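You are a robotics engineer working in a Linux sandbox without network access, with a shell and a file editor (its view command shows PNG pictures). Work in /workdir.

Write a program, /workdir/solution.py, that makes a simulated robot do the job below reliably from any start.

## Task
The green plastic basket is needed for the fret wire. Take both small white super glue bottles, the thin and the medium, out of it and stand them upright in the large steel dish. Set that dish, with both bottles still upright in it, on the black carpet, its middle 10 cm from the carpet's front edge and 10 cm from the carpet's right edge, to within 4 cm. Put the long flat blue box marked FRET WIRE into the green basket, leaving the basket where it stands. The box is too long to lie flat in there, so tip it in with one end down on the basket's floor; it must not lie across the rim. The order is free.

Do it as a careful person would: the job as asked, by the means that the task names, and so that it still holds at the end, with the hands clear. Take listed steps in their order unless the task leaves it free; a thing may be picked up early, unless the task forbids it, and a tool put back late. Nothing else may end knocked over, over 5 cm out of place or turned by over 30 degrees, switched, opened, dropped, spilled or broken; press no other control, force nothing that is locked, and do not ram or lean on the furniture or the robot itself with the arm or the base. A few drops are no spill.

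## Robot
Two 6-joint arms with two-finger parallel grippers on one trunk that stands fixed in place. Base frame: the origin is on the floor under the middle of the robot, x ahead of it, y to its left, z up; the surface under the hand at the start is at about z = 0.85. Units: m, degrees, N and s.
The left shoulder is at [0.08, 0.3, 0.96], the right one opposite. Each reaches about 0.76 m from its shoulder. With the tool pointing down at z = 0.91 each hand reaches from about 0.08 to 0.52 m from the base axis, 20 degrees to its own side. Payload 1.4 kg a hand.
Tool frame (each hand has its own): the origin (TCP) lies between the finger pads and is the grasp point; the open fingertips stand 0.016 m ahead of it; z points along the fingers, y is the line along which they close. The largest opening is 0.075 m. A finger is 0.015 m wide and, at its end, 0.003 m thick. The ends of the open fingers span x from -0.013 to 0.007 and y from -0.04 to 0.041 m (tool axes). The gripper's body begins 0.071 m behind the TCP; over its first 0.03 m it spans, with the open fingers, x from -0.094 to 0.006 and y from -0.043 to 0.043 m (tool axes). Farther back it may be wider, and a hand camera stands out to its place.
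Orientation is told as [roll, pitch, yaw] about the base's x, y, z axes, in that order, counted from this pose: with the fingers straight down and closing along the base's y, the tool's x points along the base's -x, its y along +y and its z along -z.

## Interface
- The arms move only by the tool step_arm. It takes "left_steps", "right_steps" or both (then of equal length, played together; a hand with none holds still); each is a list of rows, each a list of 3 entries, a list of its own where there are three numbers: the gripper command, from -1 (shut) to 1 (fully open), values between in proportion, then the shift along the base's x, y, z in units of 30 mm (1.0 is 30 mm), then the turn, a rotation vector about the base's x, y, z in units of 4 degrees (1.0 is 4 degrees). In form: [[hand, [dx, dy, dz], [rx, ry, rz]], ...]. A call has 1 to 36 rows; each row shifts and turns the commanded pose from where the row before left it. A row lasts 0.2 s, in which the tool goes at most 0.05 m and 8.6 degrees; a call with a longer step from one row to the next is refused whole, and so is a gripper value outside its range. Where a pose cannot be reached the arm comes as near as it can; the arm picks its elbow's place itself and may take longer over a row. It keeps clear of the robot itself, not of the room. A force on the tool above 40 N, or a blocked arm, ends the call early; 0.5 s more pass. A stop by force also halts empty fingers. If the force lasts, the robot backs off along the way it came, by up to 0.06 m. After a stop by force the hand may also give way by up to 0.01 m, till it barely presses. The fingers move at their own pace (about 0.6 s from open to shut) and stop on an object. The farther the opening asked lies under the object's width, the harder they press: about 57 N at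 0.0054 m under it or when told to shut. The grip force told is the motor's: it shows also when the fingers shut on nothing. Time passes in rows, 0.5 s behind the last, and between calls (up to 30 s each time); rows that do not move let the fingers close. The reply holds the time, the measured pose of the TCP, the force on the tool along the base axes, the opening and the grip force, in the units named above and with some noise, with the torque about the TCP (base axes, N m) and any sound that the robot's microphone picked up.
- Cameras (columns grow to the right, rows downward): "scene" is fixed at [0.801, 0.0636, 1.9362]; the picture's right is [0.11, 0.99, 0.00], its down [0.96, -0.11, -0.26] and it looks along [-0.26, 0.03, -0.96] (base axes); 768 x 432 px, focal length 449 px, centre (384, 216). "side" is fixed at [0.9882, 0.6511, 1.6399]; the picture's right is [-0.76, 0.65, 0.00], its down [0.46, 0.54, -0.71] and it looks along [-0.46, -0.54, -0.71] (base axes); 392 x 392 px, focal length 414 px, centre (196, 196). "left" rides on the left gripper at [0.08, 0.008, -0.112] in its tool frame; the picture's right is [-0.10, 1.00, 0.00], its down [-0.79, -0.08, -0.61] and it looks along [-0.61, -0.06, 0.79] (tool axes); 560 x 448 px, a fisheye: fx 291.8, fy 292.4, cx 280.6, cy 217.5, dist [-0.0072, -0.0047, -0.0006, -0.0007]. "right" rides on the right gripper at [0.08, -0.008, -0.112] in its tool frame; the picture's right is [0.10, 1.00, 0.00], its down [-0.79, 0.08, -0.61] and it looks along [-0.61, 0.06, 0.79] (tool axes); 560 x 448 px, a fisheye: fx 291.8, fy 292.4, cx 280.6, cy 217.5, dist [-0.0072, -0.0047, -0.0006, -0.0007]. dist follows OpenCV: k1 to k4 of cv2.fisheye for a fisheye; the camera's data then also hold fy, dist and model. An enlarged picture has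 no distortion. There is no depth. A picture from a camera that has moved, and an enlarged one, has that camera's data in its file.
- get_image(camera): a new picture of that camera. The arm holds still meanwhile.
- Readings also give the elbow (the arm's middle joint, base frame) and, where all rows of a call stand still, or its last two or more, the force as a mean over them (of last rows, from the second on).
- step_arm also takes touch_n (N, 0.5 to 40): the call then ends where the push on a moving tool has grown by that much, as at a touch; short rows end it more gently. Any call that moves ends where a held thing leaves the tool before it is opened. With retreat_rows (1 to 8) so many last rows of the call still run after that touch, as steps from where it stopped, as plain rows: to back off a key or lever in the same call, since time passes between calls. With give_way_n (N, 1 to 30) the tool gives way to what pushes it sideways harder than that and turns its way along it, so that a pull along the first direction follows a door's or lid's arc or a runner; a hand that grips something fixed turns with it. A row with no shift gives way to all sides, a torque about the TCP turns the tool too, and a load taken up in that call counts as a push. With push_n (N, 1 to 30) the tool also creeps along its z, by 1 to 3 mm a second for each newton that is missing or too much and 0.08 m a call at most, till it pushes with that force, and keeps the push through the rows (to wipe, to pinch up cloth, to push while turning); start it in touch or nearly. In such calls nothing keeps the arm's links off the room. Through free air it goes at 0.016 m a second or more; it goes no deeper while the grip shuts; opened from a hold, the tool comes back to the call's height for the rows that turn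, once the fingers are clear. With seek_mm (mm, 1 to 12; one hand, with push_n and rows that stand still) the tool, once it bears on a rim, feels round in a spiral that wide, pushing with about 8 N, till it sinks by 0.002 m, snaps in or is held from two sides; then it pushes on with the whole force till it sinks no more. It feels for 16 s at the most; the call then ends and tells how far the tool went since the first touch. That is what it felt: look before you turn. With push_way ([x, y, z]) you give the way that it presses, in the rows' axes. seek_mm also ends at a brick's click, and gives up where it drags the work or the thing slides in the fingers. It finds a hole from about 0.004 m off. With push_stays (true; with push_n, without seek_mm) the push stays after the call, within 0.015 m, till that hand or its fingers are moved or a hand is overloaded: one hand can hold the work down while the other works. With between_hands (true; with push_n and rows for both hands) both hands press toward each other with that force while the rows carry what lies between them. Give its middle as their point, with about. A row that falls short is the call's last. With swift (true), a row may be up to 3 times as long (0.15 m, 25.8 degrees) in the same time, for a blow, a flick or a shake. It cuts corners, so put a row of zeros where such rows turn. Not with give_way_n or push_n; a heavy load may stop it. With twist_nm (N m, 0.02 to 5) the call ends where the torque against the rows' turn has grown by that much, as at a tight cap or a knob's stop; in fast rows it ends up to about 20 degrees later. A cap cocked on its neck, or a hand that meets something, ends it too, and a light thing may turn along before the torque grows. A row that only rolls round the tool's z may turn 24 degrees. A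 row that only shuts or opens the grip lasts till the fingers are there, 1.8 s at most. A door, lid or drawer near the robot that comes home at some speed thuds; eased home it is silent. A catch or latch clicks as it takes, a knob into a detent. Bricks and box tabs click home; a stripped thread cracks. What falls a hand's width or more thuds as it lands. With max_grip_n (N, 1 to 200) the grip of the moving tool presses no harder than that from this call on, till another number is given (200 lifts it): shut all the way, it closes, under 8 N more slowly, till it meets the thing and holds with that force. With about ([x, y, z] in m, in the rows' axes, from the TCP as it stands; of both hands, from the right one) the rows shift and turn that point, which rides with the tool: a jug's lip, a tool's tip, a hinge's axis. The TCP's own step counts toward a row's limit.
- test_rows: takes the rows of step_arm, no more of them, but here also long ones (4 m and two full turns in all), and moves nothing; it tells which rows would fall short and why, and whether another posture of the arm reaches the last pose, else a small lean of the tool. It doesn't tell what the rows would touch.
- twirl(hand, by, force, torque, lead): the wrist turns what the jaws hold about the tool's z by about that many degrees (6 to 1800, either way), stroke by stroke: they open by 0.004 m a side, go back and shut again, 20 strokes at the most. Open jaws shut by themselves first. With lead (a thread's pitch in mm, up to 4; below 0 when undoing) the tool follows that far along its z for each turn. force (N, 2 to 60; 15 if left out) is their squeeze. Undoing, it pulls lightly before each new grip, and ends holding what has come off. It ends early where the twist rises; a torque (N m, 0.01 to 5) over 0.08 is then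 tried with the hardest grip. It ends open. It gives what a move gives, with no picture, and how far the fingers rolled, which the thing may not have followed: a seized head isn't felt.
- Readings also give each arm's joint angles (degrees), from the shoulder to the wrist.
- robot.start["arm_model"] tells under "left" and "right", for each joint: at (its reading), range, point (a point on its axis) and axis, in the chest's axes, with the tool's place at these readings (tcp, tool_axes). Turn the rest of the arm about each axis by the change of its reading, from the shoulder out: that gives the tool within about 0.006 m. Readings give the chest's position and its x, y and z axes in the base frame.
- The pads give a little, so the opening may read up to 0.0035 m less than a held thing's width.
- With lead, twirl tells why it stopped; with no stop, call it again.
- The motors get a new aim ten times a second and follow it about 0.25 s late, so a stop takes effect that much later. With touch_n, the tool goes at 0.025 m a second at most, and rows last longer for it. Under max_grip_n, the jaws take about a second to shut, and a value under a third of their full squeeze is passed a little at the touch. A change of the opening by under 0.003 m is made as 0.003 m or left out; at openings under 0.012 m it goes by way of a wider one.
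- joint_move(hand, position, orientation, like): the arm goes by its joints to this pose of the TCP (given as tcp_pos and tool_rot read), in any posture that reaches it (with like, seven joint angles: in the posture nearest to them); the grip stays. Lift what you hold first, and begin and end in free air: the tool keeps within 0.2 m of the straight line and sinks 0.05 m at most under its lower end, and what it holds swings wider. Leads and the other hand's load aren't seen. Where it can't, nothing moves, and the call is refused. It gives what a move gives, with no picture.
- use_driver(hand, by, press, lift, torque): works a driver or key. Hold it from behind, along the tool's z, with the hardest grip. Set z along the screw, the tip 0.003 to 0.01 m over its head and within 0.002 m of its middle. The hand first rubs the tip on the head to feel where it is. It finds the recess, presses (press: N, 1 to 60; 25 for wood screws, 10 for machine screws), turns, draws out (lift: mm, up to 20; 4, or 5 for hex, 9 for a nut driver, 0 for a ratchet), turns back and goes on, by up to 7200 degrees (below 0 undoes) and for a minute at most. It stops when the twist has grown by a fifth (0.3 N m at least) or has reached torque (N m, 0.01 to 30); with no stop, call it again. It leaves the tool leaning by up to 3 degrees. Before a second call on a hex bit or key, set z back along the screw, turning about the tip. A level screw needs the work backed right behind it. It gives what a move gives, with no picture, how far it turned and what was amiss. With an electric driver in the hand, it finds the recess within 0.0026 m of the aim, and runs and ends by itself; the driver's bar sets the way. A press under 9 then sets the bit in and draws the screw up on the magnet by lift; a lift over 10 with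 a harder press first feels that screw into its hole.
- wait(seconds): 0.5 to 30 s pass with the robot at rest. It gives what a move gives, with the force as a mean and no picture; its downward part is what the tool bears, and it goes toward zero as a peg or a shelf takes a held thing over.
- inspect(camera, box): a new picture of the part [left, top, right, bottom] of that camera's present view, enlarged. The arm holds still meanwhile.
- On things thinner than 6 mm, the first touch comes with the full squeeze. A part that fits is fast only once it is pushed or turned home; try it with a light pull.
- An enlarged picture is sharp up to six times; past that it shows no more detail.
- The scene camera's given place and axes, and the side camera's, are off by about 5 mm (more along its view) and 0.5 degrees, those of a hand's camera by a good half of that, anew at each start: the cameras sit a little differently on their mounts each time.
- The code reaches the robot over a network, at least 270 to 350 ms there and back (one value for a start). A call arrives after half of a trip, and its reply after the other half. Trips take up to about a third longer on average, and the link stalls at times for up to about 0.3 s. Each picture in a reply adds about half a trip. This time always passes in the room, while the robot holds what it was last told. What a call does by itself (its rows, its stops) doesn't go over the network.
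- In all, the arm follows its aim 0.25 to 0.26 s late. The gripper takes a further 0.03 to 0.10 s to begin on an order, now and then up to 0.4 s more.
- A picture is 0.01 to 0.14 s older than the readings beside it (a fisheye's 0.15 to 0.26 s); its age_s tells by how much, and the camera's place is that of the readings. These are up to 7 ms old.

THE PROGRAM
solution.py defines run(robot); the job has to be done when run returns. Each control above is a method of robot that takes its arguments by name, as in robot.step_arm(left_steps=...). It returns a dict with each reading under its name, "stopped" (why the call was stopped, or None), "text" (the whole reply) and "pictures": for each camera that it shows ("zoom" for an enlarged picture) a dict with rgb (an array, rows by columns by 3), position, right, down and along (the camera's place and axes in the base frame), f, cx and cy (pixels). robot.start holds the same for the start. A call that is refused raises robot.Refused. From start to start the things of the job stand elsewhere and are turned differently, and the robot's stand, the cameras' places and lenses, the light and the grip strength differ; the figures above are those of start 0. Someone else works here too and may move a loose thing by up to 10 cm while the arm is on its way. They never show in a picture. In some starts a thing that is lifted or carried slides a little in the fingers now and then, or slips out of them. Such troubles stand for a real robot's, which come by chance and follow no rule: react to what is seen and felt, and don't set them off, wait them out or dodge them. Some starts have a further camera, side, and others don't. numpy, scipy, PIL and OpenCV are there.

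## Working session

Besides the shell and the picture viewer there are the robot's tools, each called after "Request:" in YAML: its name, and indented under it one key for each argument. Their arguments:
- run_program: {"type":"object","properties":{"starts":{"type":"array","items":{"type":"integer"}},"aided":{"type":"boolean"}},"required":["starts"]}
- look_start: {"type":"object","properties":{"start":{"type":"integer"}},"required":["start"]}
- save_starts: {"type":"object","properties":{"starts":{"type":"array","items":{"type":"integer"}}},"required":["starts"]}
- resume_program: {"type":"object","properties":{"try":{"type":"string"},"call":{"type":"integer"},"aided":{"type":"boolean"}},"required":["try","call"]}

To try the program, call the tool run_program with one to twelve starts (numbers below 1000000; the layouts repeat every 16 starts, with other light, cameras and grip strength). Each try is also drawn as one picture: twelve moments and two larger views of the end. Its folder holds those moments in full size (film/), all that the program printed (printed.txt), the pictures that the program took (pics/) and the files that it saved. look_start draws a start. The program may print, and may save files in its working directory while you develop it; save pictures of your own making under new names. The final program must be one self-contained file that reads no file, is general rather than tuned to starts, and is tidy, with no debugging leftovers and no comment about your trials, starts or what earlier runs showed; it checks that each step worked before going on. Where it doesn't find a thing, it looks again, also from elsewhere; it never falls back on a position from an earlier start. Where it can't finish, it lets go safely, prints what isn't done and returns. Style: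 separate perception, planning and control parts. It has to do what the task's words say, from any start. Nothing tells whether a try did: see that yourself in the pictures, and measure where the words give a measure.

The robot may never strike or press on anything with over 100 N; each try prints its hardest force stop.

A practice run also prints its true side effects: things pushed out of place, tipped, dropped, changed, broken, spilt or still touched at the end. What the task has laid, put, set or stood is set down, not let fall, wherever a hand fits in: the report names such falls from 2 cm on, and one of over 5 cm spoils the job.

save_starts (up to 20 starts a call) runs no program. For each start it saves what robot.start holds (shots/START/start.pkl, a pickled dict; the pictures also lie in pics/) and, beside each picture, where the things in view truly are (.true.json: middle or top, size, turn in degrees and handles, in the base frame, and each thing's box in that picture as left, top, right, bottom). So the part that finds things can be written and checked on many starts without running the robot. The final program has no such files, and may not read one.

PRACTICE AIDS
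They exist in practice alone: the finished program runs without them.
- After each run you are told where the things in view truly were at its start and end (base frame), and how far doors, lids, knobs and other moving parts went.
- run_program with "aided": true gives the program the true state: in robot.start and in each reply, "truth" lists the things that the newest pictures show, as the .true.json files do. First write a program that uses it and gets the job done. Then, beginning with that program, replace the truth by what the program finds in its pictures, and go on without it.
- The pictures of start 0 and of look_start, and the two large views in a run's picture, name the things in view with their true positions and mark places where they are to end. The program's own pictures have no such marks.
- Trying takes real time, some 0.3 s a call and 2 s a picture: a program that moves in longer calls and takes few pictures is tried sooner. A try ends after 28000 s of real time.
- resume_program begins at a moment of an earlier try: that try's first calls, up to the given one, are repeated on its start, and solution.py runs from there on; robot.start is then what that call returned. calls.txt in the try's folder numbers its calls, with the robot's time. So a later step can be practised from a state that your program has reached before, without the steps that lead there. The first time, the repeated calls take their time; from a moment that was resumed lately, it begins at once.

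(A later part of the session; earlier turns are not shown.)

View /workdir/pics/scenes0.png

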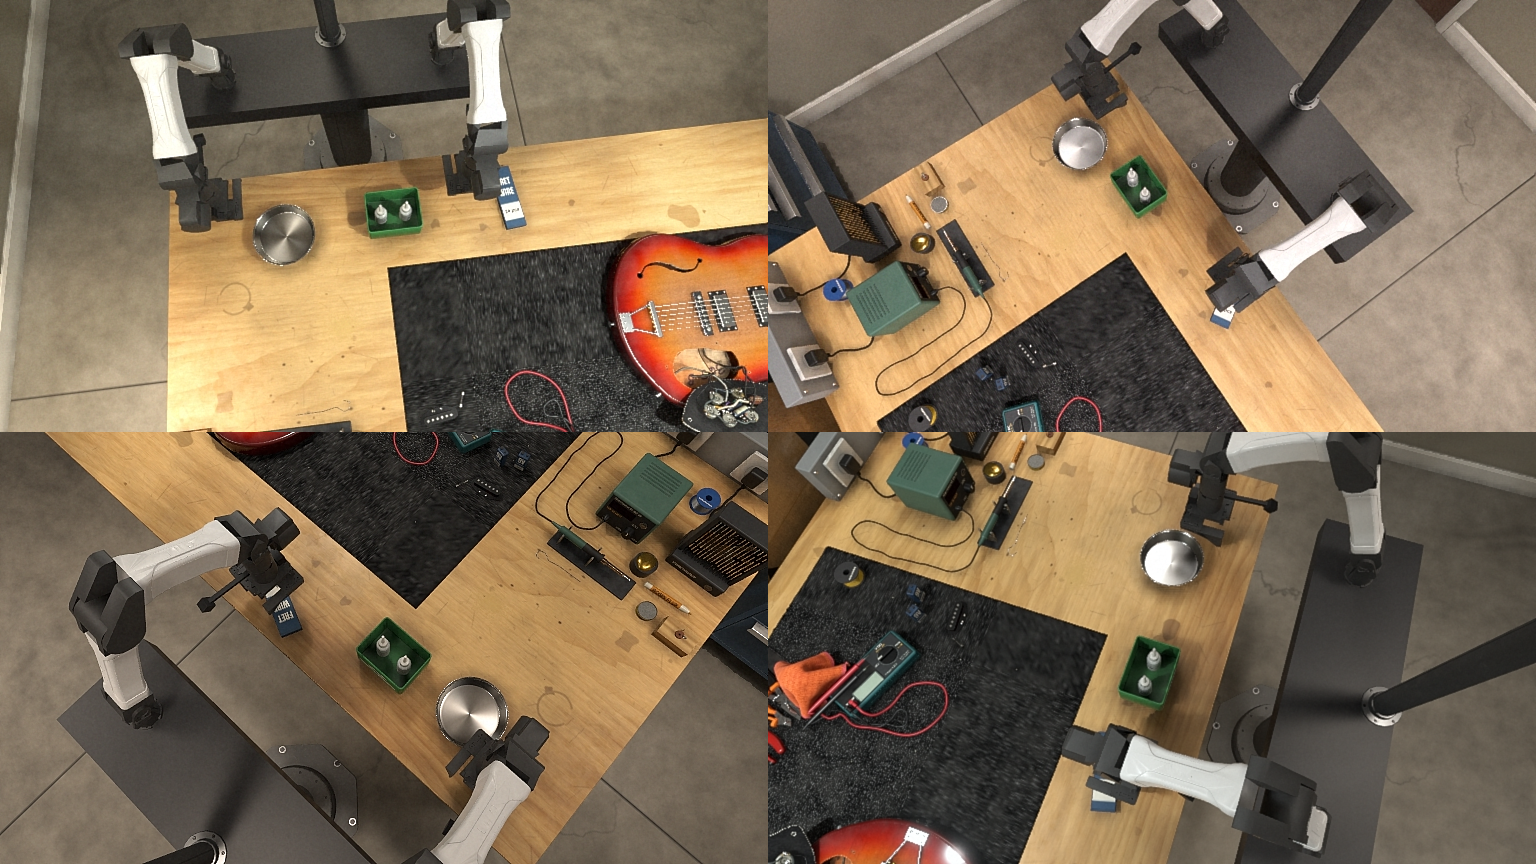

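View /workdir/pics/scenes1.png

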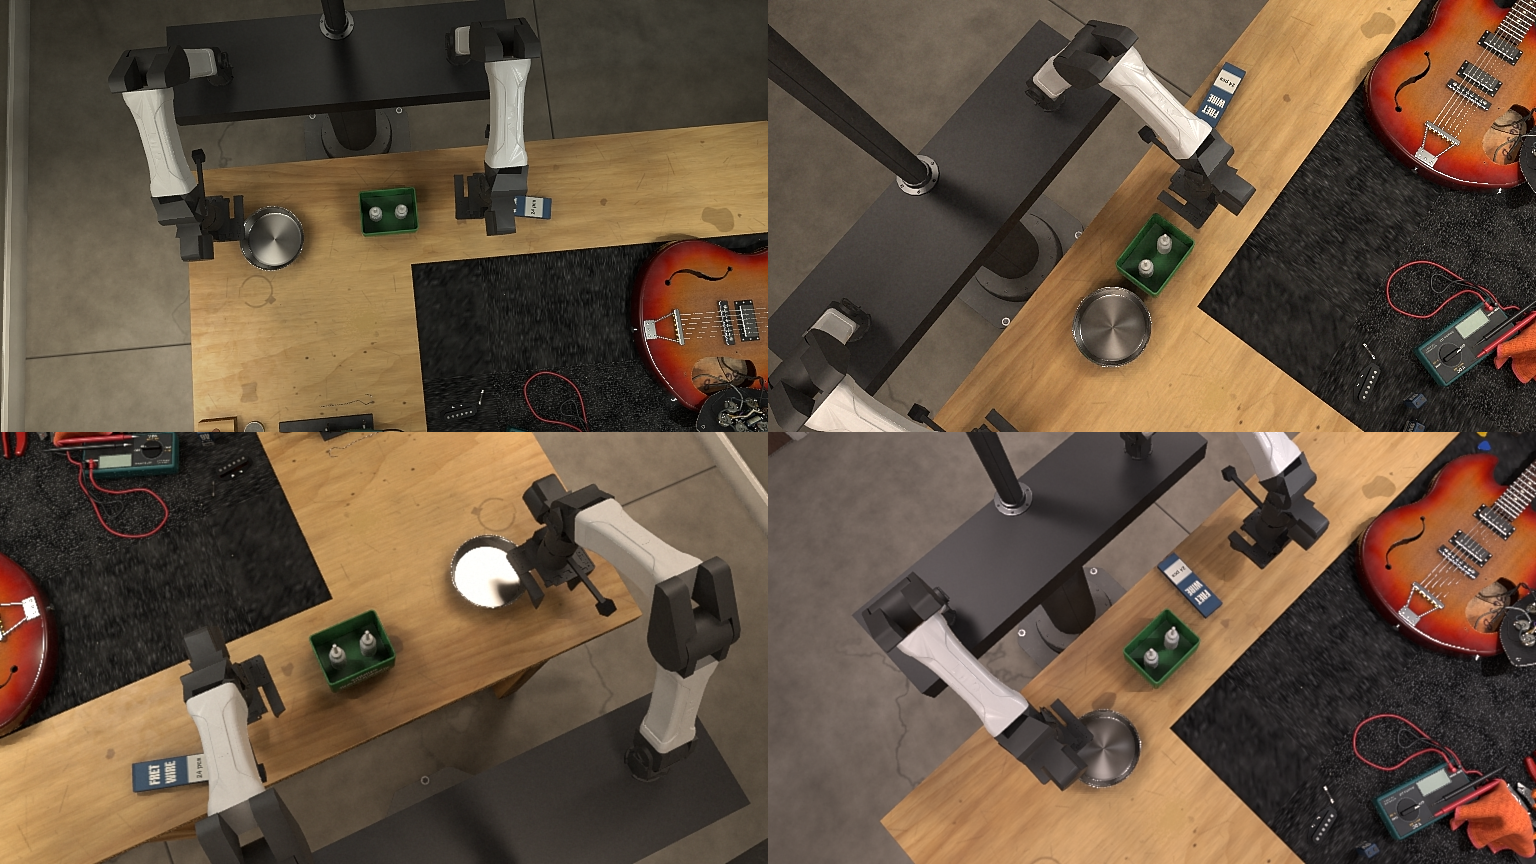

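View /workdir/pics/scenes2.png

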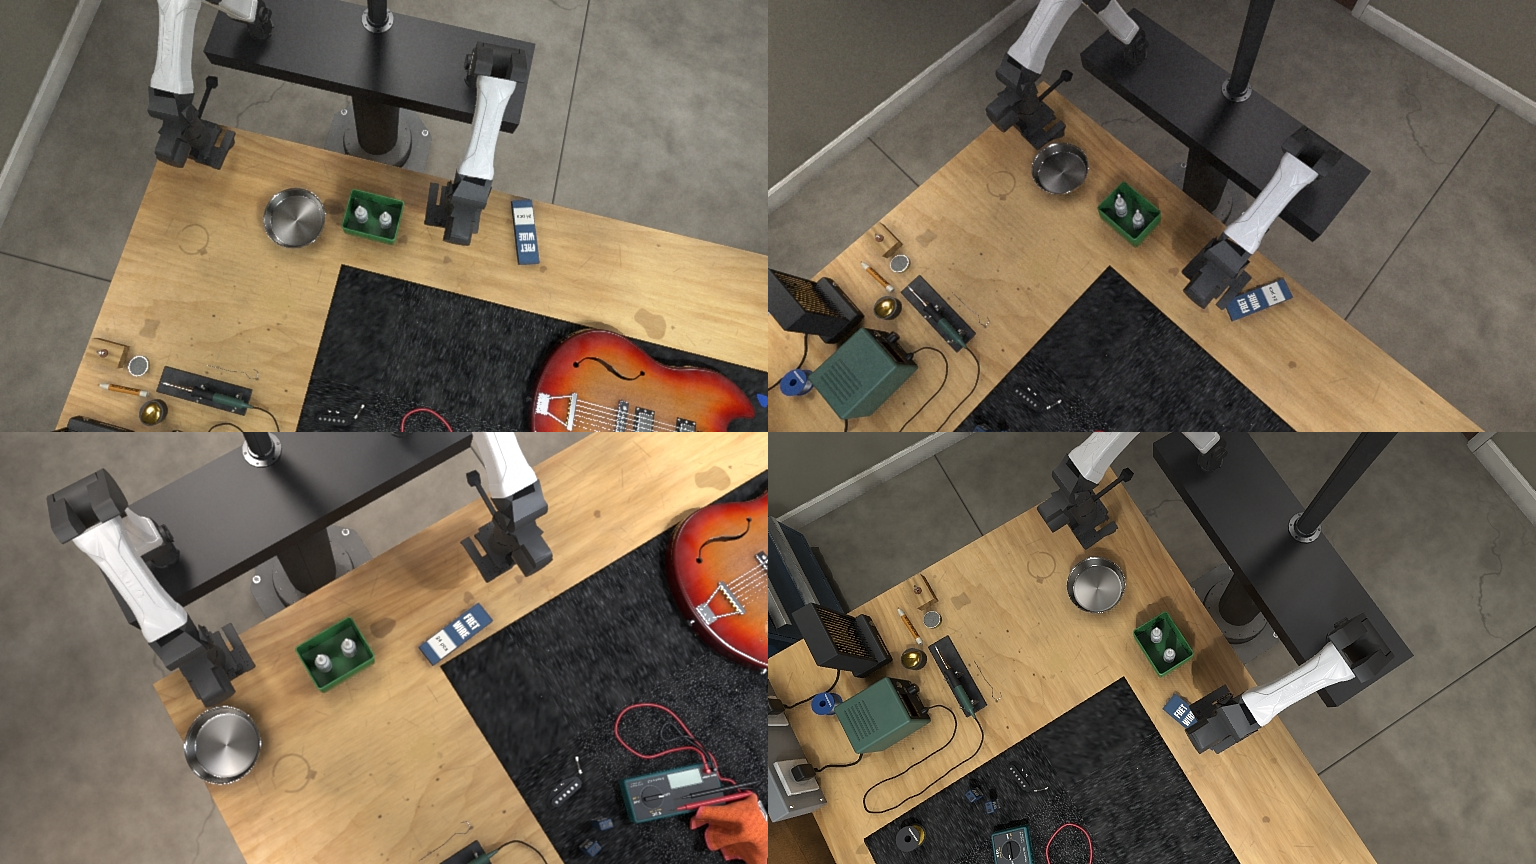

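View /workdir/pics/scenes3.png

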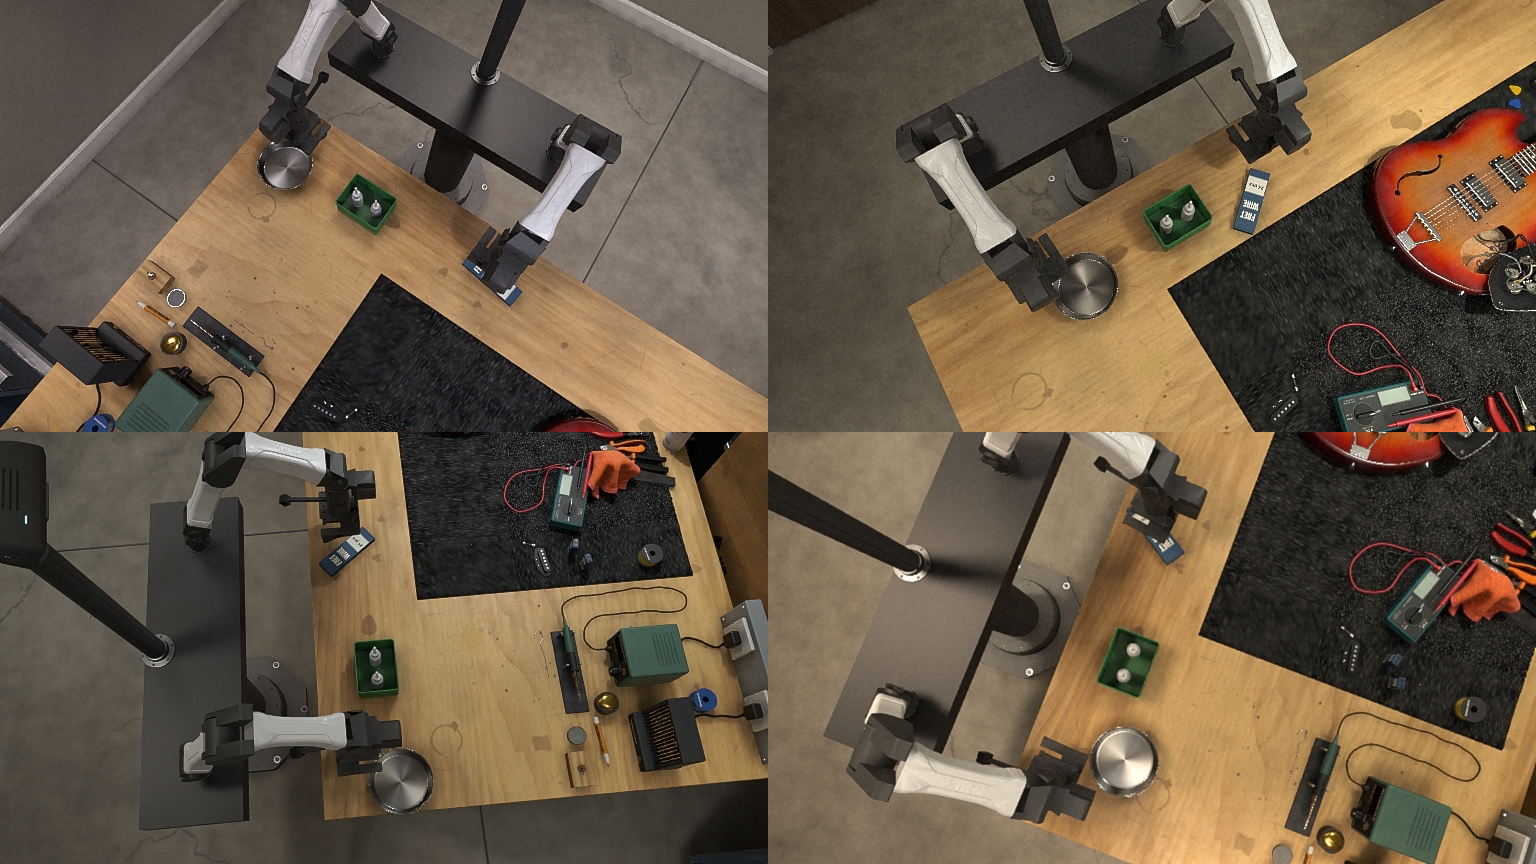

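```bash
cd /workdir; cat > solution.py <<'E'
import numpy as np, cv2
def proj(p, X):
    d=np.asarray(X)-p['position']
    z=d@p['along']
    return np.array([p['cx']+p['f']*(d@p['right'])/z, p['cy']+p['f']*(d@p['down'])/z])
def zoom(robot,cam,X,half):
    p=robot.start['pictures'][cam]
    c=proj(p,X); h=half*p['f']/np.linalg.norm(np.asarray(X)-p['position'])
    r=robot.inspect(camera=cam,box=[int(c[0]-h),int(c[1]-h),int(c[0]+h),int(c[1]+h)])
    z=r['pictures']['zoom']
    print(cam,X,{k:(v if k!='rgb' else v.shape) for k,v in z.items()}, list(r.keys()))
def run(robot):
    zoom(robot,'side',[0.523,-0.156,0.87],0.1)
    zoom(robot,'side',[0.502,0.11,0.9],0.1)
    zoom(robot,'side',[0.486,0.401,0.86],0.1)
    zoom(robot,'side',[0.40,-0.3,0.97],0.14)
    zoom(robot,'scene',[0.523,-0.156,0.87],0.1)
    zoom(robot,'scene',[0.502,0.11,0.9],0.1)
    r=robot.step_arm(left_steps=[[1,[0,0,1],[0,0,0]]]*5,right_steps=[[1,[0,0,1],[0,0,0]]]*5)
    print(r['text']); print(list(r['pictures']))
    zoom(robot,'side',[0.40,0.3,1.12],0.14)
    r=robot.test_rows(left_steps=[[1,[8,0,-4],[0,0,0]]])
    print(r)
    r=robot.get_image(camera='left'); print(r['text'])
    r=robot.inspect(camera='left',box=[140,100,420,324]); 
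    z=r['pictures']['zoom']
    print({k:(v if k!='rgb' else v.shape) for k,v in z.items()})
    print([m for m in dir(robot) if not m.startswith('_')])
E
```

```text
(no output)
```

Request:
run_program:
  starts: [0]
  aided: true

```text
start 0: the program ran to its end; ended at 7 s after 11 calls; force stops 0; side effects: none; picture: runs/002_start0/film.png
truly, at the start (base frame, m): thin super glue bottle middle [0.502, 0.14, 0.883], turned -90.0 degrees; parts dish top [0.523, -0.156, 0.864], turned 4.0 degrees; medium super glue bottle middle [0.502, 0.08, 0.883], turned -90.0 degrees; steel parts dish middle [0.523, -0.156, 0.871], turned 4.0 degrees; black bench carpet top [0.79, 0.3, 0.856], turned -90.0 degrees; fret wire box middle [0.486, 0.401, 0.857], turned 96.0 degrees; used battery box middle [0.502, 0.11, 0.885], turned -90.0 degrees; glue nozzle cap middle [0.502, 0.14, 0.94], turned -90.0 degrees; glue nozzle cap middle [0.502, 0.08, 0.938], turned -90.0 degrees
truly, at the end (base frame, m): thin super glue bottle middle [0.502, 0.14, 0.883], turned -90.0 degrees; parts dish top [0.523, -0.156, 0.864], turned 4.0 degrees; medium super glue bottle middle [0.502, 0.08, 0.883], turned -90.0 degrees; steel parts dish middle [0.523, -0.156, 0.871], turned 4.0 degrees; black bench carpet top [0.79, 0.3, 0.856], turned -90.0 degrees; fret wire box middle [0.486, 0.401, 0.857], turned 96.0 degrees; used battery box middle [0.502, 0.11, 0.885], turned -90.0 degrees; glue nozzle cap middle [0.502, 0.14, 0.94], turned -90.0 degrees; glue nozzle cap middle [0.502, 0.08, 0.938], turned -90.0 degrees
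01, 0.96]
chest axes: [[1.0, 0.0, 0.0], [0.0, 1.0, 0.0], [0.0, 0.0, 1.0]]
[]
side [0.4, 0.3, 1.12] {'position': array([0.9882, 0.6511, 1.6399]), 'right': array([-0.7637,  0.6456,  0.    ]), 'down': array([ 0.4577,  0.5414, -0.7052]), 'along': array([-0.4553, -0.5386, -0.709 ]), 'f': 1203.0, 'cx': -127.8, 'cy': 332.5, 'age_s': 0.054, 'rgb': (392, 392, 3)} ['stopped', 'text', '2.90 times; it has an f, cx and cy of its own', 'truth', 'pictures']
{'stopped': None, 'text': 'left hand would fall short: row 1 (row 1: joint 4 at its end (1 is at the shoulder); short by 0.223 m and 0.0 degrees; no clear posture reaches the last pose from here; it does with the tool turned by [0.0, -30.0, 0.0] degrees about the base axes)', 'left hand would fall short': 'row 1 (row 1: joint 4 at its end (1 is at the shoulder); short by 0.223 m and 0.0 degrees; no clear posture reaches the last pose from here; it does with the tool turned by [0.0, -30.0, 0.0] degrees about the base axes)', 'truth': [{'name': 'thin super glue bottle', 'centre': [0.502, 0.14, 0.883], 'size': [0.028, 0.028, 0.059], 'yaw': -90.0, 'tilt': 0, 'foot_top_z': [0.854, 0.913]}, {'name': 'parts dish', 'top': [0.523, -0.156, 0.864], 'size': [0.094, 0.094], 'yaw': 4.0}, {'name': 'medium super glue bottle', 'centre': [0.502, 0.08, 0.883], 'size': [0.029, 0.029, 0.058], 'yaw': -90.0, 'tilt': 0, 'foot_top_z': [0.854, 0.912]}, {'name': 'steel parts dish', 'centre': [0.523, -0.156, 0.871], 'size': [0.15, 0.146, 0.042], 'yaw': 4.0, 'tilt': 0, 'foot_top_z': [0.85, 0.892]}, {'name': 'black bench carpet', 'top': [0.79, 0.3, 0.856], 'size': [0.34, 0.26], 'yaw': -90.0}, {'name': 'fret wire box', 'centre': [0.486, 0.401, 0.857], 'size': [0.05, 0.16, 0.014], 'yaw': 96.0, 'tilt': 0, 'foot_top_z': [0.85, 0.864]}, {'name': 'used battery box', 'centre':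 [0.502, 0.11, 0.885], 'size': [0.13, 0.1, 0.07], 'yaw': -90.0, 'tilt': 0, 'foot_top_z': [0.85, 0.92]}, {'name': 'glue nozzle cap', 'centre': [0.502, 0.14, 0.94], 'size': [0.019, 0.019, 0.053], 'yaw': -90.0, 'tilt': 0, 'foot_top_z': [0.913, 0.966]}, {'name': 'glue nozzle cap', 'centre': [0.502, 0.08, 0.938], 'size': [0.02, 0.02, 0.053], 'yaw': -90.0, 'tilt': 0, 'foot_top_z': [0.912, 0.965]}], 'pictures': {}}
taken
{'position': array([0.3155, 0.3089, 1.1208]), 'right': array([0.0973, 0.9952, 0.0072]), 'down': array([ 0.7832, -0.0811,  0.6165]), 'along': array([ 0.6142, -0.0543, -0.7874]), 'f': 502.8, 'cx': 281.1, 'cy': 292.0, 'age_s': 0.24, 'rgb': (560, 560, 3)}
['Refused', 'start']
```

```bash
cd /workdir; ls -R runs/002_start0; cat runs/002_start0/calls.txt; head -c 3500 runs/002_start0/printed.txt | tail -c 1500; python3 -c "
import cv2,glob,numpy as np
fs=sorted(glob.glob('runs/002_start0/pics/*zoom*.png'))
ims=[cv2.resize(cv2.imread(f),(500,500),interpolation=cv2.INTER_CUBIC) for f in fs]
print(fs,[cv2.imread(f).shape for f in fs])
cv2.imwrite('pics/z.png',np.vstack([np.hstack(ims[:3]),np.hstack(ims[3:6])]))
cv2.imwrite('pics/z2.png',np.hstack(ims[6:]))
"
```

```text
runs/002_start0:
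calls.txt
film
film.png
pics
printed.txt
solution.py

runs/002_start0/film:
00_0s.png
01_0s.png
02_0s.png
03_5s.png
04_5s.png
05_5s.png
06_5s.png
07_5s.png
08_5s.png
09_7s.png
10_7s.png
11_7s.png

runs/002_start0/pics:
000_left.json
000_left.png
000_right.json
000_right.png
000_scene.json
000_scene.png
000_side.json
000_side.png
001_zoom.json
001_zoom.png
002_zoom.json
002_zoom.png
003_zoom.json
003_zoom.png
004_zoom.json
004_zoom.png
005_zoom.json
005_zoom.png
006_zoom.json
006_zoom.png
008_zoom.json
008_zoom.png
011_left.json
011_left.png
012_zoom.json
012_zoom.png
1 0.2 s inspect
2 0.7 s inspect
3 1.2 s inspect
4 1.8 s inspect
5 2.3 s inspect
6 2.8 s inspect
7 4.8 s step_arm
8 5.2 s inspect
9 5.7 s test_rows
10 6.0 s get_image
11 6.6 s inspect
0.1083, -0.2636]), 'along': array([-0.2619,  0.0296, -0.9646]), 'f': 2334.8, 'cx': 360.6, 'cy': 260.2, 'age_s': 0.073, 'rgb': (432, 768, 3)} ['stopped', 'text', '5.20 times; it has an f, cx and cy of its own', 'truth', 'pictures']
time_s: 4.8
left_tcp_pos: [0.396, 0.302, 1.0103]
left_tool_rot: [0.4, -0.4, -0.1]
left_force: [-1.6, -0.7, -1.1]
left_ft_torque: [-0.01, 0.02, 0.04]
left_grip_width: 0.075
left_grasp_force: 0.2
left_joint angles: [-0.1, 25.0, 0.0, 67.0, 87.6, 90.4, -0.2]
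left_elbow: [0.192, 0.3001, 1.199]
left hand out of reach, approached as far as the arm can: row 5 (row 5: joint 4 at its end (1 is at the shoulder); short by 0.025 m and 0.0 degrees)
right_tcp_pos: [0.3957, -0.3002, 1.0081]
right_tool_rot: [0.3, 0.1, 0.1]
right_force: [4.8, 0.5, 0.8]
right_ft_torque: [0.04, 0.03, 0.01]
right_grip_width: 0.075
right_grasp_force: 0.0
right_joint angles: [-0.2, 25.3, 0.0, 67.1, 87.7, 89.7, -0.3]
right_elbow: [0.193, -0.3002, 1.1991]
right hand out of reach, approached as far as the arm can: row 5 (row 5: joint 4 at its end (1 is at the shoulder); short by 0.022 m and 0.0 degrees)
left joints allow a turn about the tool's z of: [120.0, -120.0]
right joints allow a turn about the tool's z of: [120.0, -120.0]
chest position: [-0.0, -0.0001, 0.96]
chest axes: [[1.0, 0.0, 0.0], [0.0, 1.0, 0.0], [0.0, 0.0, 1.0]]
[]
side [0.4, 0.3, 1.12] {'position': array([0.9882, 0.6511, 1.6399]), 'right': array([-0.7637,  0.6456,  0.    ]), 'down': array([ 0.4577,  0.5414, -0.7052]), 'alo['runs/002_start0/pics/001_zoom.png', 'runs/002_start0/pics/002_zoom.png', 'runs/002_start0/pics/003_zoom.png', 'runs/002_start0/pics/004_zoom.png', 'runs/002_start0/pics/005_zoom.png', 'runs/002_start0/pics/006_zoom.png', 'runs/002_start0/pics/008_zoom.png', 'runs/002_start0/pics/012_zoom.png'] [(392, 392, 3), (392, 392, 3), (392, 392, 3), (392, 392, 3), (432, 768, 3), (432, 768, 3), (392, 392, 3), (560, 560, 3)]
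```

View /workdir/pics/z.png

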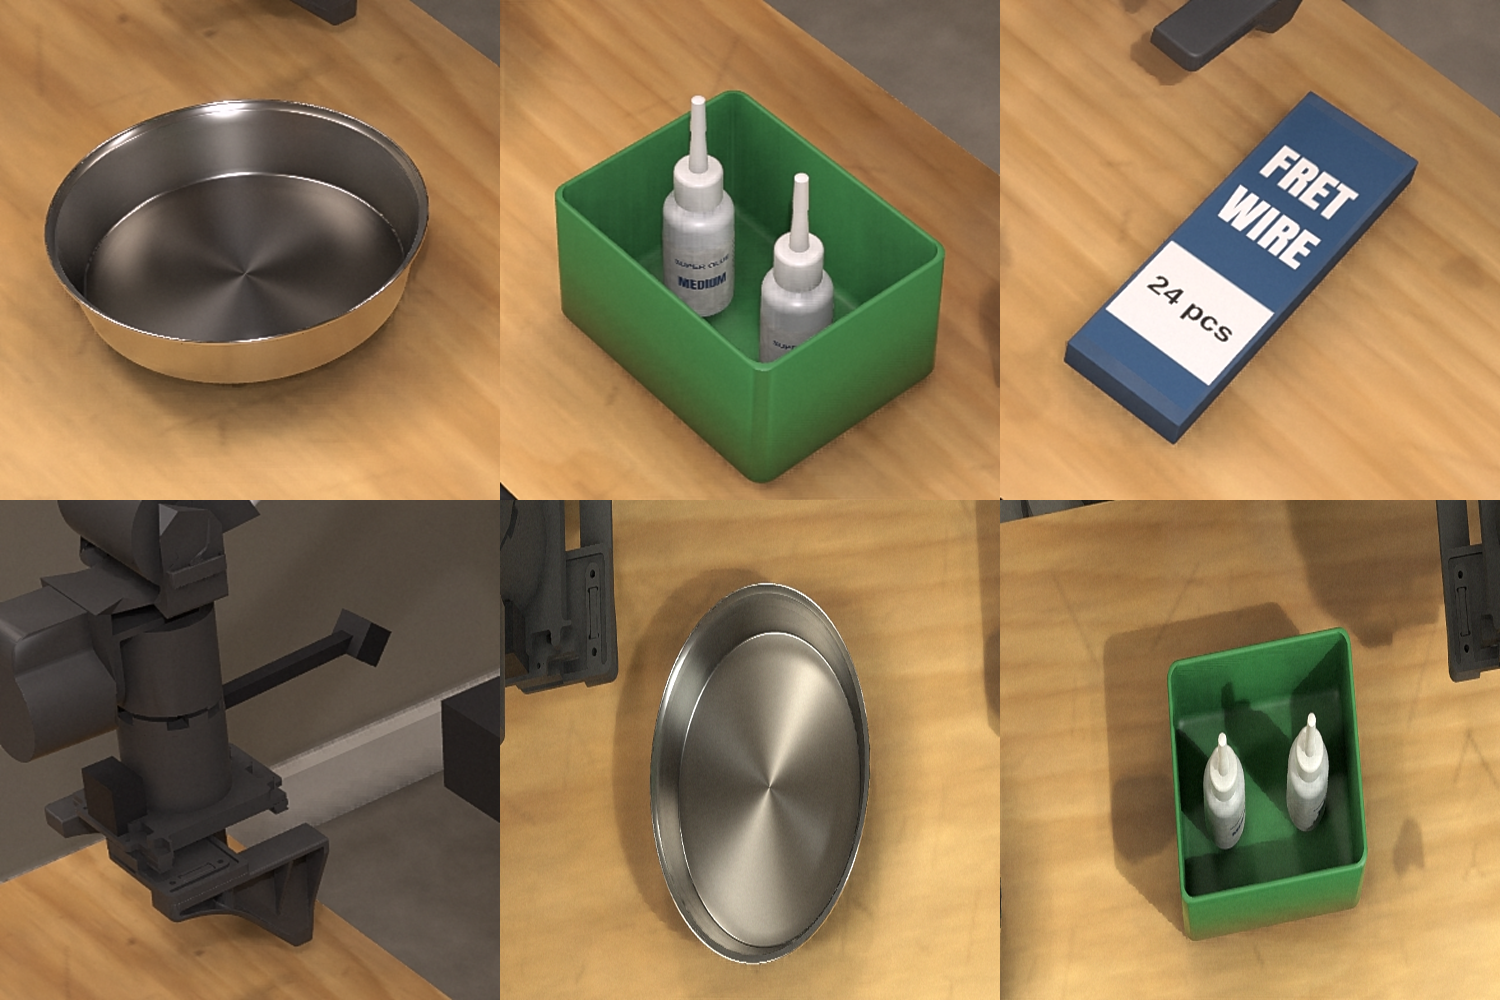

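View /workdir/pics/z2.png

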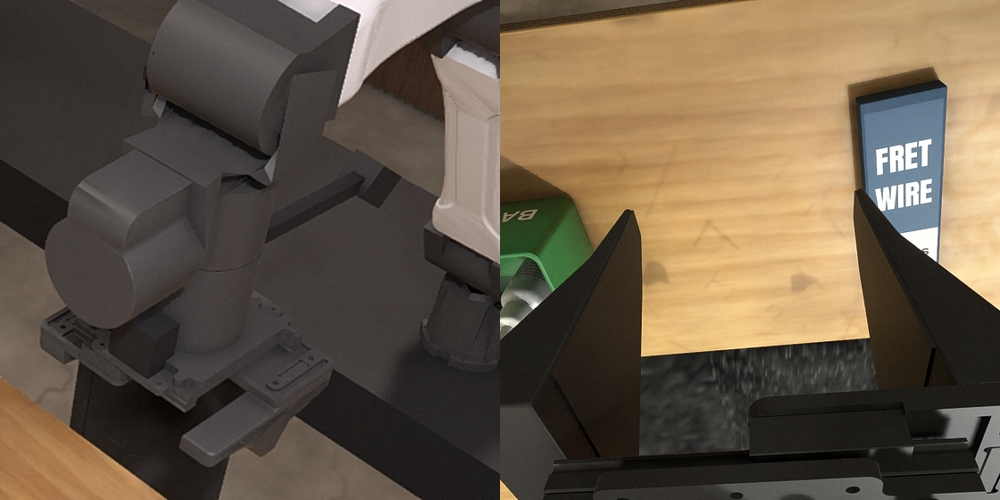

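```bash
mkdir -p /workdir/dev; cd /workdir/dev; cat > kin.py <<'E'
import numpy as np
from scipy.spatial.transform import Rotation as Rot
R_DOWN=np.diag([-1.,1.,-1.])
def rotvec(v): return Rot.from_rotvec(v).as_matrix()
def rpy_to_R(rpy): return Rot.from_euler('xyz',rpy,degrees=True).as_matrix()@R_DOWN
def R_to_rpy(R): return Rot.from_matrix(R@R_DOWN).as_euler('xyz',degrees=True)
def axrot(a,t):
    K=np.array([[0,-a[2],a[1]],[a[2],0,-a[0]],[-a[1],a[0],0]])
    return np.eye(3)+np.sin(t)*K+(1-np.cos(t))*K@K
class Arm:
    def __init__(s,m,chest):
        k=[i for i in range(7) if m['range'][i][1]>m['range'][i][0]]
        s.k=k
        s.at=np.radians(np.array(m['at'])[k]); s.lim=np.radians(np.array(m['range'])[k])
        s.pt=np.array(m['point'])[k]+chest; s.ax=np.array(m['axis'])[k]; s.ax/=np.linalg.norm(s.ax,axis=1)[:,None]
        s.p0=np.array(m['tcp'])+chest; U,_,V=np.linalg.svd(np.array(m['tool_axes']).T); s.R0=U@V
    def fk(s,q,jac=False):
        R=np.eye(3); t=np.zeros(3); P=[];A=[]
        for i in range(6):
            P.append(R@s.pt[i]+t); A.append(R@s.ax[i])
            Ri=axrot(s.ax[i],q[i]-s.at[i]); t=t+R@(s.pt[i]-Ri@s.pt[i]); R=R@Ri
        p=R@s.p0+t; Rt=R@s.R0
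        if not jac: return p,Rt
        P=np.array(P);A=np.array(A)
        return p,Rt,np.vstack([np.cross(A,p-P).T,A.T]),P
    def ik(s,p,R,q=None):
        q=s.at.copy() if q is None else q.copy()
        for it in range(60):
            pc,Rc,J,_=s.fk(q,True)
            e=np.r_[p-pc,0.2*Rot.from_matrix(R@Rc.T).as_rotvec()]
            if np.linalg.norm(e)<2e-4: return q,True
            J[3:]*=0.2
            dq=J.T@np.linalg.solve(J@J.T+1e-4*np.eye(6),e)
            dq*=min(1,0.4/np.abs(dq).max())
            q=np.clip(q+dq,s.lim[:,0],s.lim[:,1]); q[2]=max(q[2],np.radians(15))
        return q,False
E
cat > t1.py <<'E'
import pickle,numpy as np
from kin import *
st=pickle.load(open('../shots/0/start.pkl','rb'))
A=Arm(st['arm_model']['left'],np.array(st['chest position']))
q=np.radians([-0.1,25.0,67.0,87.6,90.4,-0.2]); p,R=A.fk(q); print(p,R_to_rpy(R))
# dish grip: phi = azimuth of grip point from dish centre; tilt t about the closing axis; flare f
def grip(c,phi,t,f,sgn):
    r=np.array([np.cos(phi),np.sin(phi),0]); up=np.array([0,0,1.])
    y=sgn*(r*np.cos(f)-up*np.sin(f)); z0=-(up*np.cos(f)+r*np.sin(f))
    x0=np.cross(y,z0); z=z0*np.cos(t)-x0*np.sin(t); x=np.cross(y,z)
    return c+r*0.070,np.c_[x,y,z]
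for c in ([0.73,0.18,0.89],[0.73,0.03,0.89]):
  print(c)
  for sgn in (1,-1):
    for phi in range(0,360,15):
        row=[]
        for t in range(-40,70,5):
            p,R=grip(np.array(c),np.radians(phi),np.radians(t),np.radians(10),sgn)
            q,ok=A.ik(p,R)
            if ok: row.append((t,int(np.degrees(q[2]))))
        if row: print(sgn,phi,row)
E
python3 t1.py
```

```text
[0.39627735 0.30180021 1.01003664] [ 0.40014101 -0.39898569 -0.10109011]
[0.73, 0.18, 0.89]
1 75 [(60, 42), (65, 54)]
1 90 [(50, 34), (55, 51), (60, 61), (65, 69)]
1 105 [(45, 34), (50, 50), (55, 61), (60, 69), (65, 75)]
1 120 [(45, 41), (50, 53), (55, 62), (60, 69), (65, 74)]
1 135 [(45, 33), (50, 44), (55, 52), (60, 59), (65, 64)]
1 150 [(65, 24)]
1 195 [(-40, 29), (-35, 17)]
-1 195 [(50, 21), (55, 34), (60, 41), (65, 47)]
-1 210 [(45, 38), (50, 49), (55, 57), (60, 64), (65, 69)]
-1 225 [(45, 41), (50, 53), (55, 62), (60, 70), (65, 75)]
-1 240 [(45, 26), (50, 47), (55, 58), (60, 67), (65, 74)]
-1 255 [(55, 44), (60, 56), (65, 65)]
-1 270 [(60, 27), (65, 45)]
[0.73, 0.03, 0.89]
1 75 [(65, 40)]
1 90 [(55, 19), (60, 42), (65, 53)]
1 105 [(55, 30), (60, 45), (65, 54)]
1 120 [(60, 30), (65, 42)]
-1 195 [(60, 27), (65, 40)]
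-1 210 [(55, 30), (60, 45), (65, 54)]
-1 225 [(55, 22), (60, 43), (65, 53)]
-1 240 [(60, 18), (65, 41)]
```

```bash
cd /workdir; cat > dev/base.py <<'E'
import numpy as np, cv2, pickle
from scipy.spatial.transform import Rotation as Rot
R_DOWN=np.diag([-1.,1.,-1.])
def rpy_to_R(rpy): return Rot.from_euler('xyz',rpy,degrees=True).as_matrix()@R_DOWN
def R_to_rpy(R): return Rot.from_matrix(R@R_DOWN).as_euler('xyz',degrees=True)
def ypr(yaw,pitch,roll=0):
    return Rot.from_euler('ZYZ',[yaw,-pitch,roll],degrees=True).as_matrix()@R_DOWN
def proj(p, X):
    d=np.asarray(X)-p['position']
    z=d@p['along']
    return np.array([p['cx']+p['f']*(d@p['right'])/z, p['cy']+p['f']*(d@p['down'])/z])
class R:
    def __init__(s,robot):
        s.r=robot; s.st=dict(robot.start); s.g={'left':1,'right':1}; s.log=[]
    def pose(s,h): return np.array(s.st[h+'_tcp_pos']),rpy_to_R(s.st[h+'_tool_rot'])
    def rows(s,h,rows,**k):
        r=s.r.step_arm(**{h+'_steps':rows},**k); s.st.update(r); 
        if r['stopped']: print('STOP',r['stopped'])
        if 'reach' in r['text']: print([l for l in r['text'].split('\n') if 'reach' in l])
        return r
    def move(s,h,p,Rt=None,step=0.02,n=1,quiet=False,**k):
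        for i in range(n):
            p0,R0=s.pose(h); 
            if Rt is None: Rt=R0
            d=np.array(p)-p0; w=Rot.from_matrix(Rt@R0.T).as_rotvec(degrees=True)
            m=int(min(36,max(1,np.ceil(np.linalg.norm(d)/step),np.ceil(np.linalg.norm(w)/5))))
            r=s.rows(h,[[s.g[h],list(d/m/0.03),list(w/m/4)]]*m,**k)
            p1,R1=s.pose(h)
            if not quiet: print(h,'err',np.round((p1-p)*1000,1),np.round(Rot.from_matrix(R1@Rt.T).as_rotvec(degrees=True),1),'F',r[h+'_force'],'q',r[h+'_joint angles'])
        return r
    def grip(s,h,g,n=1,**k):
        s.g[h]=g; r=s.rows(h,[[g,[0,0,0],[0,0,0]]]*n,**k); print('grip',r[h+'_grip_width'],r[h+'_grasp_force']); return r
    def zoom(s,cam,X,half,tag=''):
        p=s.r.start['pictures'][cam] if cam in s.r.start.get('pictures',{}) else s.cams[cam]
        c=proj(p,X); h=half*p['f']/np.linalg.norm(np.asarray(X)-p['position'])
        r=s.r.inspect(camera=cam,box=[int(c[0]-h),int(c[1]-h),int(c[0]+h),int(c[1]+h)])
        s.keep(cam+'_zoom',r['pictures']['zoom'],r,tag)
    def img(s,cam,tag=''):
        r=s.r.get_image(camera=cam); s.keep(cam,r['pictures'][cam],r,tag); return r
    def keep(s,cam,pic,r,tag):
        s.log.append(dict(cam=cam,pic=pic,tag=tag,truth=r.get('truth'),st={k:v for k,v in s.st.items() if k not in('pictures','truth','text')}))
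    def save(s): pickle.dump(s.log,open('log.pkl','wb'))
E
cat dev/base.py > solution.py; cat >> solution.py <<'E'
def run(robot):
    b=R(robot); L='left'
    b.img(L,'start')
    b.move(L,[0.40,0.30,0.97],ypr(0,0),n=3)
    for i in range(2):
        r=b.rows(L,[[1,[0,0,0],[0,0,0]]]); print(r['left_tcp_pos'])
    b.img(L,'up')
    b.move('right',[0.35,-0.40,1.0],ypr(0,20),n=1)
    # gripper geometry
    b.move(L,[0.45,0.30,1.1],ypr(0,60),n=1)
    b.move(L,[0.62,0.1,1.25],ypr(0,90),n=2)
    b.zoom('scene',[0.52,0.1,1.25],0.14,'g1'); b.zoom('side',[0.52,0.1,1.25],0.14,'g1')
    b.move(L,[0.62,0.1,1.25],ypr(0,90,0)@Rot.from_euler('z',90,degrees=True).as_matrix(),n=2)
    b.zoom('scene',[0.52,0.1,1.25],0.14,'g2'); b.zoom('side',[0.52,0.1,1.25],0.14,'g2')
    b.grip(L,-1)
    b.zoom('side',[0.52,0.1,1.25],0.14,'g3'); b.img(L,'shut')
    b.grip(L,1)
    b.move(L,[0.48,0.15,1.05],ypr(-20,30),n=2); b.img(L,'a')
    b.move(L,[0.48,0.12,1.0],ypr(-20,10),n=2); b.img(L,'b')
    b.move(L,[0.48,0.12,1.0],ypr(-20,20,-70),n=2); b.img(L,'c')
    b.move(L,[0.48,0.12,1.0],ypr(-20,20,70),n=2); b.img(L,'d')
    b.move(L,[0.48,0.12,1.0],ypr(-20,45,0),n=2); b.img(L,'e')
    b.move(L,[0.55,0.08,1.0],ypr(-20,45,0),n=2); b.img(L,'f')
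    b.move(L,[0.45,0.25,1.05],ypr(0,30,0),n=1)
    b.move(L,[0.46,0.39,0.93],ypr(6,0,0),n=2); b.img(L,'box')
    H='right'
    b.move(H,[0.48,-0.2,1.0],ypr(10,20),n=2); b.img(H,'dish')
    b.move(H,[0.52,-0.22,0.93],ypr(10,30),n=2); b.img(H,'dish2')
    b.move(H,[0.48,-0.1,1.05],ypr(20,30),n=1)
    b.move(H,[0.47,0.07,1.0],ypr(40,30),n=2); b.img(H,'rb')
    b.save()
E
```

```text
(no output)
```

Request:
run_program:
  starts: [0]

```text
start 0: the program ran to its end; ended at 87 s after 53 calls; force stops 0; side effects: none; picture: runs/003_start0/film.png
truly, at the start (base frame, m): thin super glue bottle middle [0.502, 0.14, 0.883], turned -90.0 degrees; parts dish top [0.523, -0.156, 0.864], turned 4.0 degrees; medium super glue bottle middle [0.502, 0.08, 0.883], turned -90.0 degrees; steel parts dish middle [0.523, -0.156, 0.871], turned 4.0 degrees; black bench carpet top [0.79, 0.3, 0.856], turned -90.0 degrees; fret wire box middle [0.486, 0.401, 0.857], turned 96.0 degrees; used battery box middle [0.502, 0.11, 0.885], turned -90.0 degrees; glue nozzle cap middle [0.502, 0.14, 0.94], turned -90.0 degrees; glue nozzle cap middle [0.502, 0.08, 0.938], turned -90.0 degrees
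truly, at the end (base frame, m): thin super glue bottle middle [0.502, 0.14, 0.883], turned -90.0 degrees; parts dish top [0.523, -0.156, 0.864], turned 4.0 degrees; medium super glue bottle middle [0.502, 0.08, 0.883], turned -90.0 degrees; steel parts dish middle [0.523, -0.156, 0.871], turned 4.0 degrees; black bench carpet top [0.79, 0.3, 0.856], turned -90.0 degrees; fret wire box middle [0.486, 0.401, 0.857], turned 96.0 degrees; used battery box middle [0.502, 0.11, 0.885], turned -90.0 degrees; glue nozzle cap middle [0.502, 0.08, 0.938], turned -90.0 degrees; glue nozzle cap middle [0.502, 0.14, 0.94], turned -90.0 degrees
2.1]
['left hand out of reach, approached as far as the arm can: row 1 (row 1: joint 4 at its end (1 is at the shoulder); short by 0.004 m and 2.0 degrees)']
left err [-0.1  6.6  5.6] [-1.8 -3.4 -0.1] F [1.3, 0.3, -0.5] q [22.2, 46.6, 0.0, 31.8, 87.8, 90.0, 2.2]
left err [-1.3  0.2 -4.1] [0.2 0.5 0.8] F [7.2, -2.2, 2.8] q [29.3, 28.4, 0.0, 67.4, 65.0, 93.4, -60.6]
left err [-1.   0.1 -2.2] [ 0.2  0.3 -0.3] F [1.0, -0.4, -2.1] q [29.3, 28.1, 0.0, 67.3, 65.1, 93.1, -61.6]
left err [-0.8 -1.5  4.2] [ 1.4  1.1 -0.3] F [6.8, -2.8, 3.5] q [18.4, 28.7, 0.0, 64.6, 68.3, 90.3, 67.9]
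left err [ 0.5  0.8 -0.3] [ 0.2 -0.1  0.1] F [5.5, -1.9, 4.4] q [17.8, 26.8, 0.0, 68.9, 64.3, 89.5, 67.9]
left err [1.8 1.6 0.3] [-0.4  0.8  0.4] F [4.9, -2.5, 2.1] q [23.4, 10.8, 0.0, 96.7, 28.1, 92.3, 3.2]
left err [-1.2 -0.3 -0.6] [-0.1  0.3 -0.2] F [7.3, -2.4, 3.2] q [23.9, 10.1, 0.0, 97.9, 27.1, 92.5, 2.8]
left err [-1.5  1.1  7.2] [-0.5 -1.  -0.7] F [-5.1, 2.6, -3.7] q [24.8, 27.2, 0.0, 74.1, 32.7, 92.8, 2.9]
left err [-0.4  0.1 -1.4] [-0.1 -0.3  0.1] F [-4.4, 2.0, -1.8] q [25.0, 28.3, 0.0, 73.8, 32.7, 93.6, 3.6]
left err [ 4.  -4.1 -6.1] [ 0.3  1.  -0. ] F [3.6, -0.3, 0.2] q [8.9, 11.9, 0.0, 78.7, 60.6, 94.6, 7.6]
left err [-4.  -2.3  7.1] [-0.1 -0.9  0.3] F [-11.3, -3.2, -2.8] q [-12.0, 41.3, 0.0, 57.9, 79.9, 89.7, -5.8]
left err [-0.6 -0.1  0.3] [-0.1  0.1 -0.1] F [-11.2, -4.1, -2.9] q [-12.1, 43.7, 0.0, 55.7, 80.8, 89.9, -6.2]
right err [-1.2 -4.   1.4] [ 0.3 -0.4  0.5] F [-7.4, -2.3, -4.0] q [13.0, 26.8, 0.0, 66.4, 66.4, 90.7, 2.4]
right err [-0.1  0.5 -0.2] [ 0.  -0.2  0.1] F [-5.6, -1.9, -2.3] q [13.6, 27.6, 0.0, 65.5, 66.7, 91.2, 3.3]
right err [0.9 4.  0.3] [-0.3  0.9 -0.4] F [3.3, 1.1, 0.7] q [10.5, 27.0, 0.0, 84.4, 39.5, 90.6, 0.7]
right err [-1.8 -0.9 -5.7] [-0.2  0.9 -0.1] F [7.3, 1.0, 1.8] q [9.8, 26.4, 0.0, 86.7, 37.8, 90.1, -0.1]
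right err [ 0.7 -2.3  8.6] [ 0.7 -1.4  0.5] F [-6.1, -2.6, -5.5] q [25.6, 27.6, 0.0, 54.7, 66.2, 92.5, 4.5]
["right hand out of reach, approached as far as the arm can: row 9 (row 9: the arm can't take that pose from this posture; short by 0.01 m and 1.0 degrees)"]
right err [  3.1 -26.1  10.1] [ 0.2 -0.6 -3.7] F [-4.8, -4.9, -1.5] q [40.2, 53.8, 0.0, 20.8, 74.9, 92.2, 3.1]
["right hand out of reach, approached as far as the arm can: row 1 (row 1: the arm can't take that pose from this posture; short by 0.007 m and 1.0 degrees)"]
right err [  2.  -20.3   5.7] [ 0.1 -0.7 -2.7] F [-1.8, -3.1, -0.3] q [40.7, 55.5, 0.0, 18.3, 75.6, 92.0, 2.8]
```

```bash
cd /workdir; ls runs/003_start0; head -24 runs/003_start0/printed.txt | cut -c1-220; python3 -c "
import cv2,pickle,numpy as np
L=pickle.load(open('runs/003_start0/log.pkl','rb'))
z=[l['pic']['rgb'] for l in L if l['cam'].endswith('zoom')]
g=lambda a:(255*(a/255.)**0.6).astype(np.uint8)
sq=lambda a: a if a.shape[0]==a.shape[1] else a[:,168:600]
z=[cv2.resize(g(sq(a)),(520,520),interpolation=cv2.INTER_CUBIC) for a in z]
z.append(cv2.resize(g([l for l in L if l['tag']=='shut'][0]['pic']['rgb']),(520,520)))
cv2.imwrite('pics/z.png',np.vstack([np.hstack(z[:3]),np.hstack(z[3:6])])[:,:,::-1])
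"
```

```text
calls.txt
film
film.png
log.pkl
pics
printed.txt
solution.py
left err [-0.5  0.3 -5.1] [ 0.4  0.7 -0.1] F [-2.7, -0.4, -2.5] q [0.1, 25.7, 0.0, 76.6, 78.4, 90.4, 0.0]
left err [ 0.2 -0.8  0.3] [-0.3 -0.1 -0. ] F [4.5, -1.1, 1.0] q [0.0, 25.1, 0.0, 76.1, 78.8, 89.7, 0.0]
left err [-0.3 -0.4  1.8] [-0.2  0.   0. ] F [-0.4, -0.6, -2.7] q [0.0, 25.1, 0.0, 75.7, 79.2, 89.8, 0.0]
[0.3997, 0.2997, 0.9718]
[0.3997, 0.2997, 0.9718]
right err [-0.2  1.6 -2.6] [ 0.2  0.4 -0.2] F [-0.4, 0.6, -1.0] q [-19.7, -0.6, 0.0, 100.9, 61.1, 83.4, -18.4]
left err [0.3 0.2 0.6] [-0.1  0.1  0. ] F [4.2, -0.7, 3.8] q [-0.1, -14.0, 0.0, 108.0, 26.1, 89.9, 0.1]
left err [-2.7  2.8  3.5] [-0.1 -0.5  0. ] F [-9.0, 6.6, -7.0] q [26.8, 24.6, 0.0, 57.0, 7.8, 116.7, -0.2]
left err [-0.1 -0.2  1.5] [-0.1 -0.2 -0.1] F [-6.8, 3.4, -5.6] q [26.9, 25.6, 0.0, 55.7, 8.4, 116.8, 0.0]
left err [ 6.8 -2.4 -8.3] [ 0.1  0.5 -0.2] F [4.1, -1.2, 1.1] q [31.5, 29.3, 0.0, 62.2, -1.0, 121.3, -89.8]
left err [ 0.7 -1.4 -0.3] [ 0.  -0.1  0.1] F [7.0, -4.0, 1.6] q [31.9, 28.3, 0.0, 62.5, -0.9, 122.0, -90.0]
grip 0.0 43.3
grip 0.0748 0.0
left err [-2.4 -1.7  3.8] [1.3 0.2 0.1] F [6.9, -2.8, 5.2] q [20.4, 23.7, 0.0, 60.9, 66.0, 91.2, -0.1]
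left err [-0.6  0.2  0. ] [-0.2  0.1  0.2] F [2.9, -1.5, 2.0] q [19.6, 23.1, 0.0, 62.8, 64.2, 89.8, -0.1]
['left hand out of reach, approached as far as the arm can: row 5 (row 5: joint 4 at its end (1 is at the shoulder); short by 0.009 m and 4.0 degrees)']
left err [ 1.3  7.3 14. ] [-2.2 -4.7 -0. ] F [-3.9, 2.9, -2.3] q [22.1, 45.8, 0.0, 31.2, 87.8, 90.1, 2.1]
['left hand out of reach, approached as far as the arm can: row 1 (row 1: joint 4 at its end (1 is at the shoulder); short by 0.004 m and 2.0 degrees)']
left err [-0.1  6.6  5.6] [-1.8 -3.4 -0.1] F [1.3, 0.3, -0.5] q [22.2, 46.6, 0.0, 31.8, 87.8, 90.0, 2.2]
left err [-1.3  0.2 -4.1] [0.2 0.5 0.8] F [7.2, -2.2, 2.8] q [29.3, 28.4, 0.0, 67.4, 65.0, 93.4, -60.6]
left err [-1.   0.1 -2.2] [ 0.2  0.3 -0.3] F [1.0, -0.4, -2.1] q [29.3, 28.1, 0.0, 67.3, 65.1, 93.1, -61.6]
left err [-0.8 -1.5  4.2] [ 1.4  1.1 -0.3] F [6.8, -2.8, 3.5] q [18.4, 28.7, 0.0, 64.6, 68.3, 90.3, 67.9]
left err [ 0.5  0.8 -0.3] [ 0.2 -0.1  0.1] F [5.5, -1.9, 4.4] q [17.8, 26.8, 0.0, 68.9, 64.3, 89.5, 67.9]
left err [1.8 1.6 0.3] [-0.4  0.8  0.4] F [4.9, -2.5, 2.1] q [23.4, 10.8, 0.0, 96.7, 28.1, 92.3, 3.2]
```

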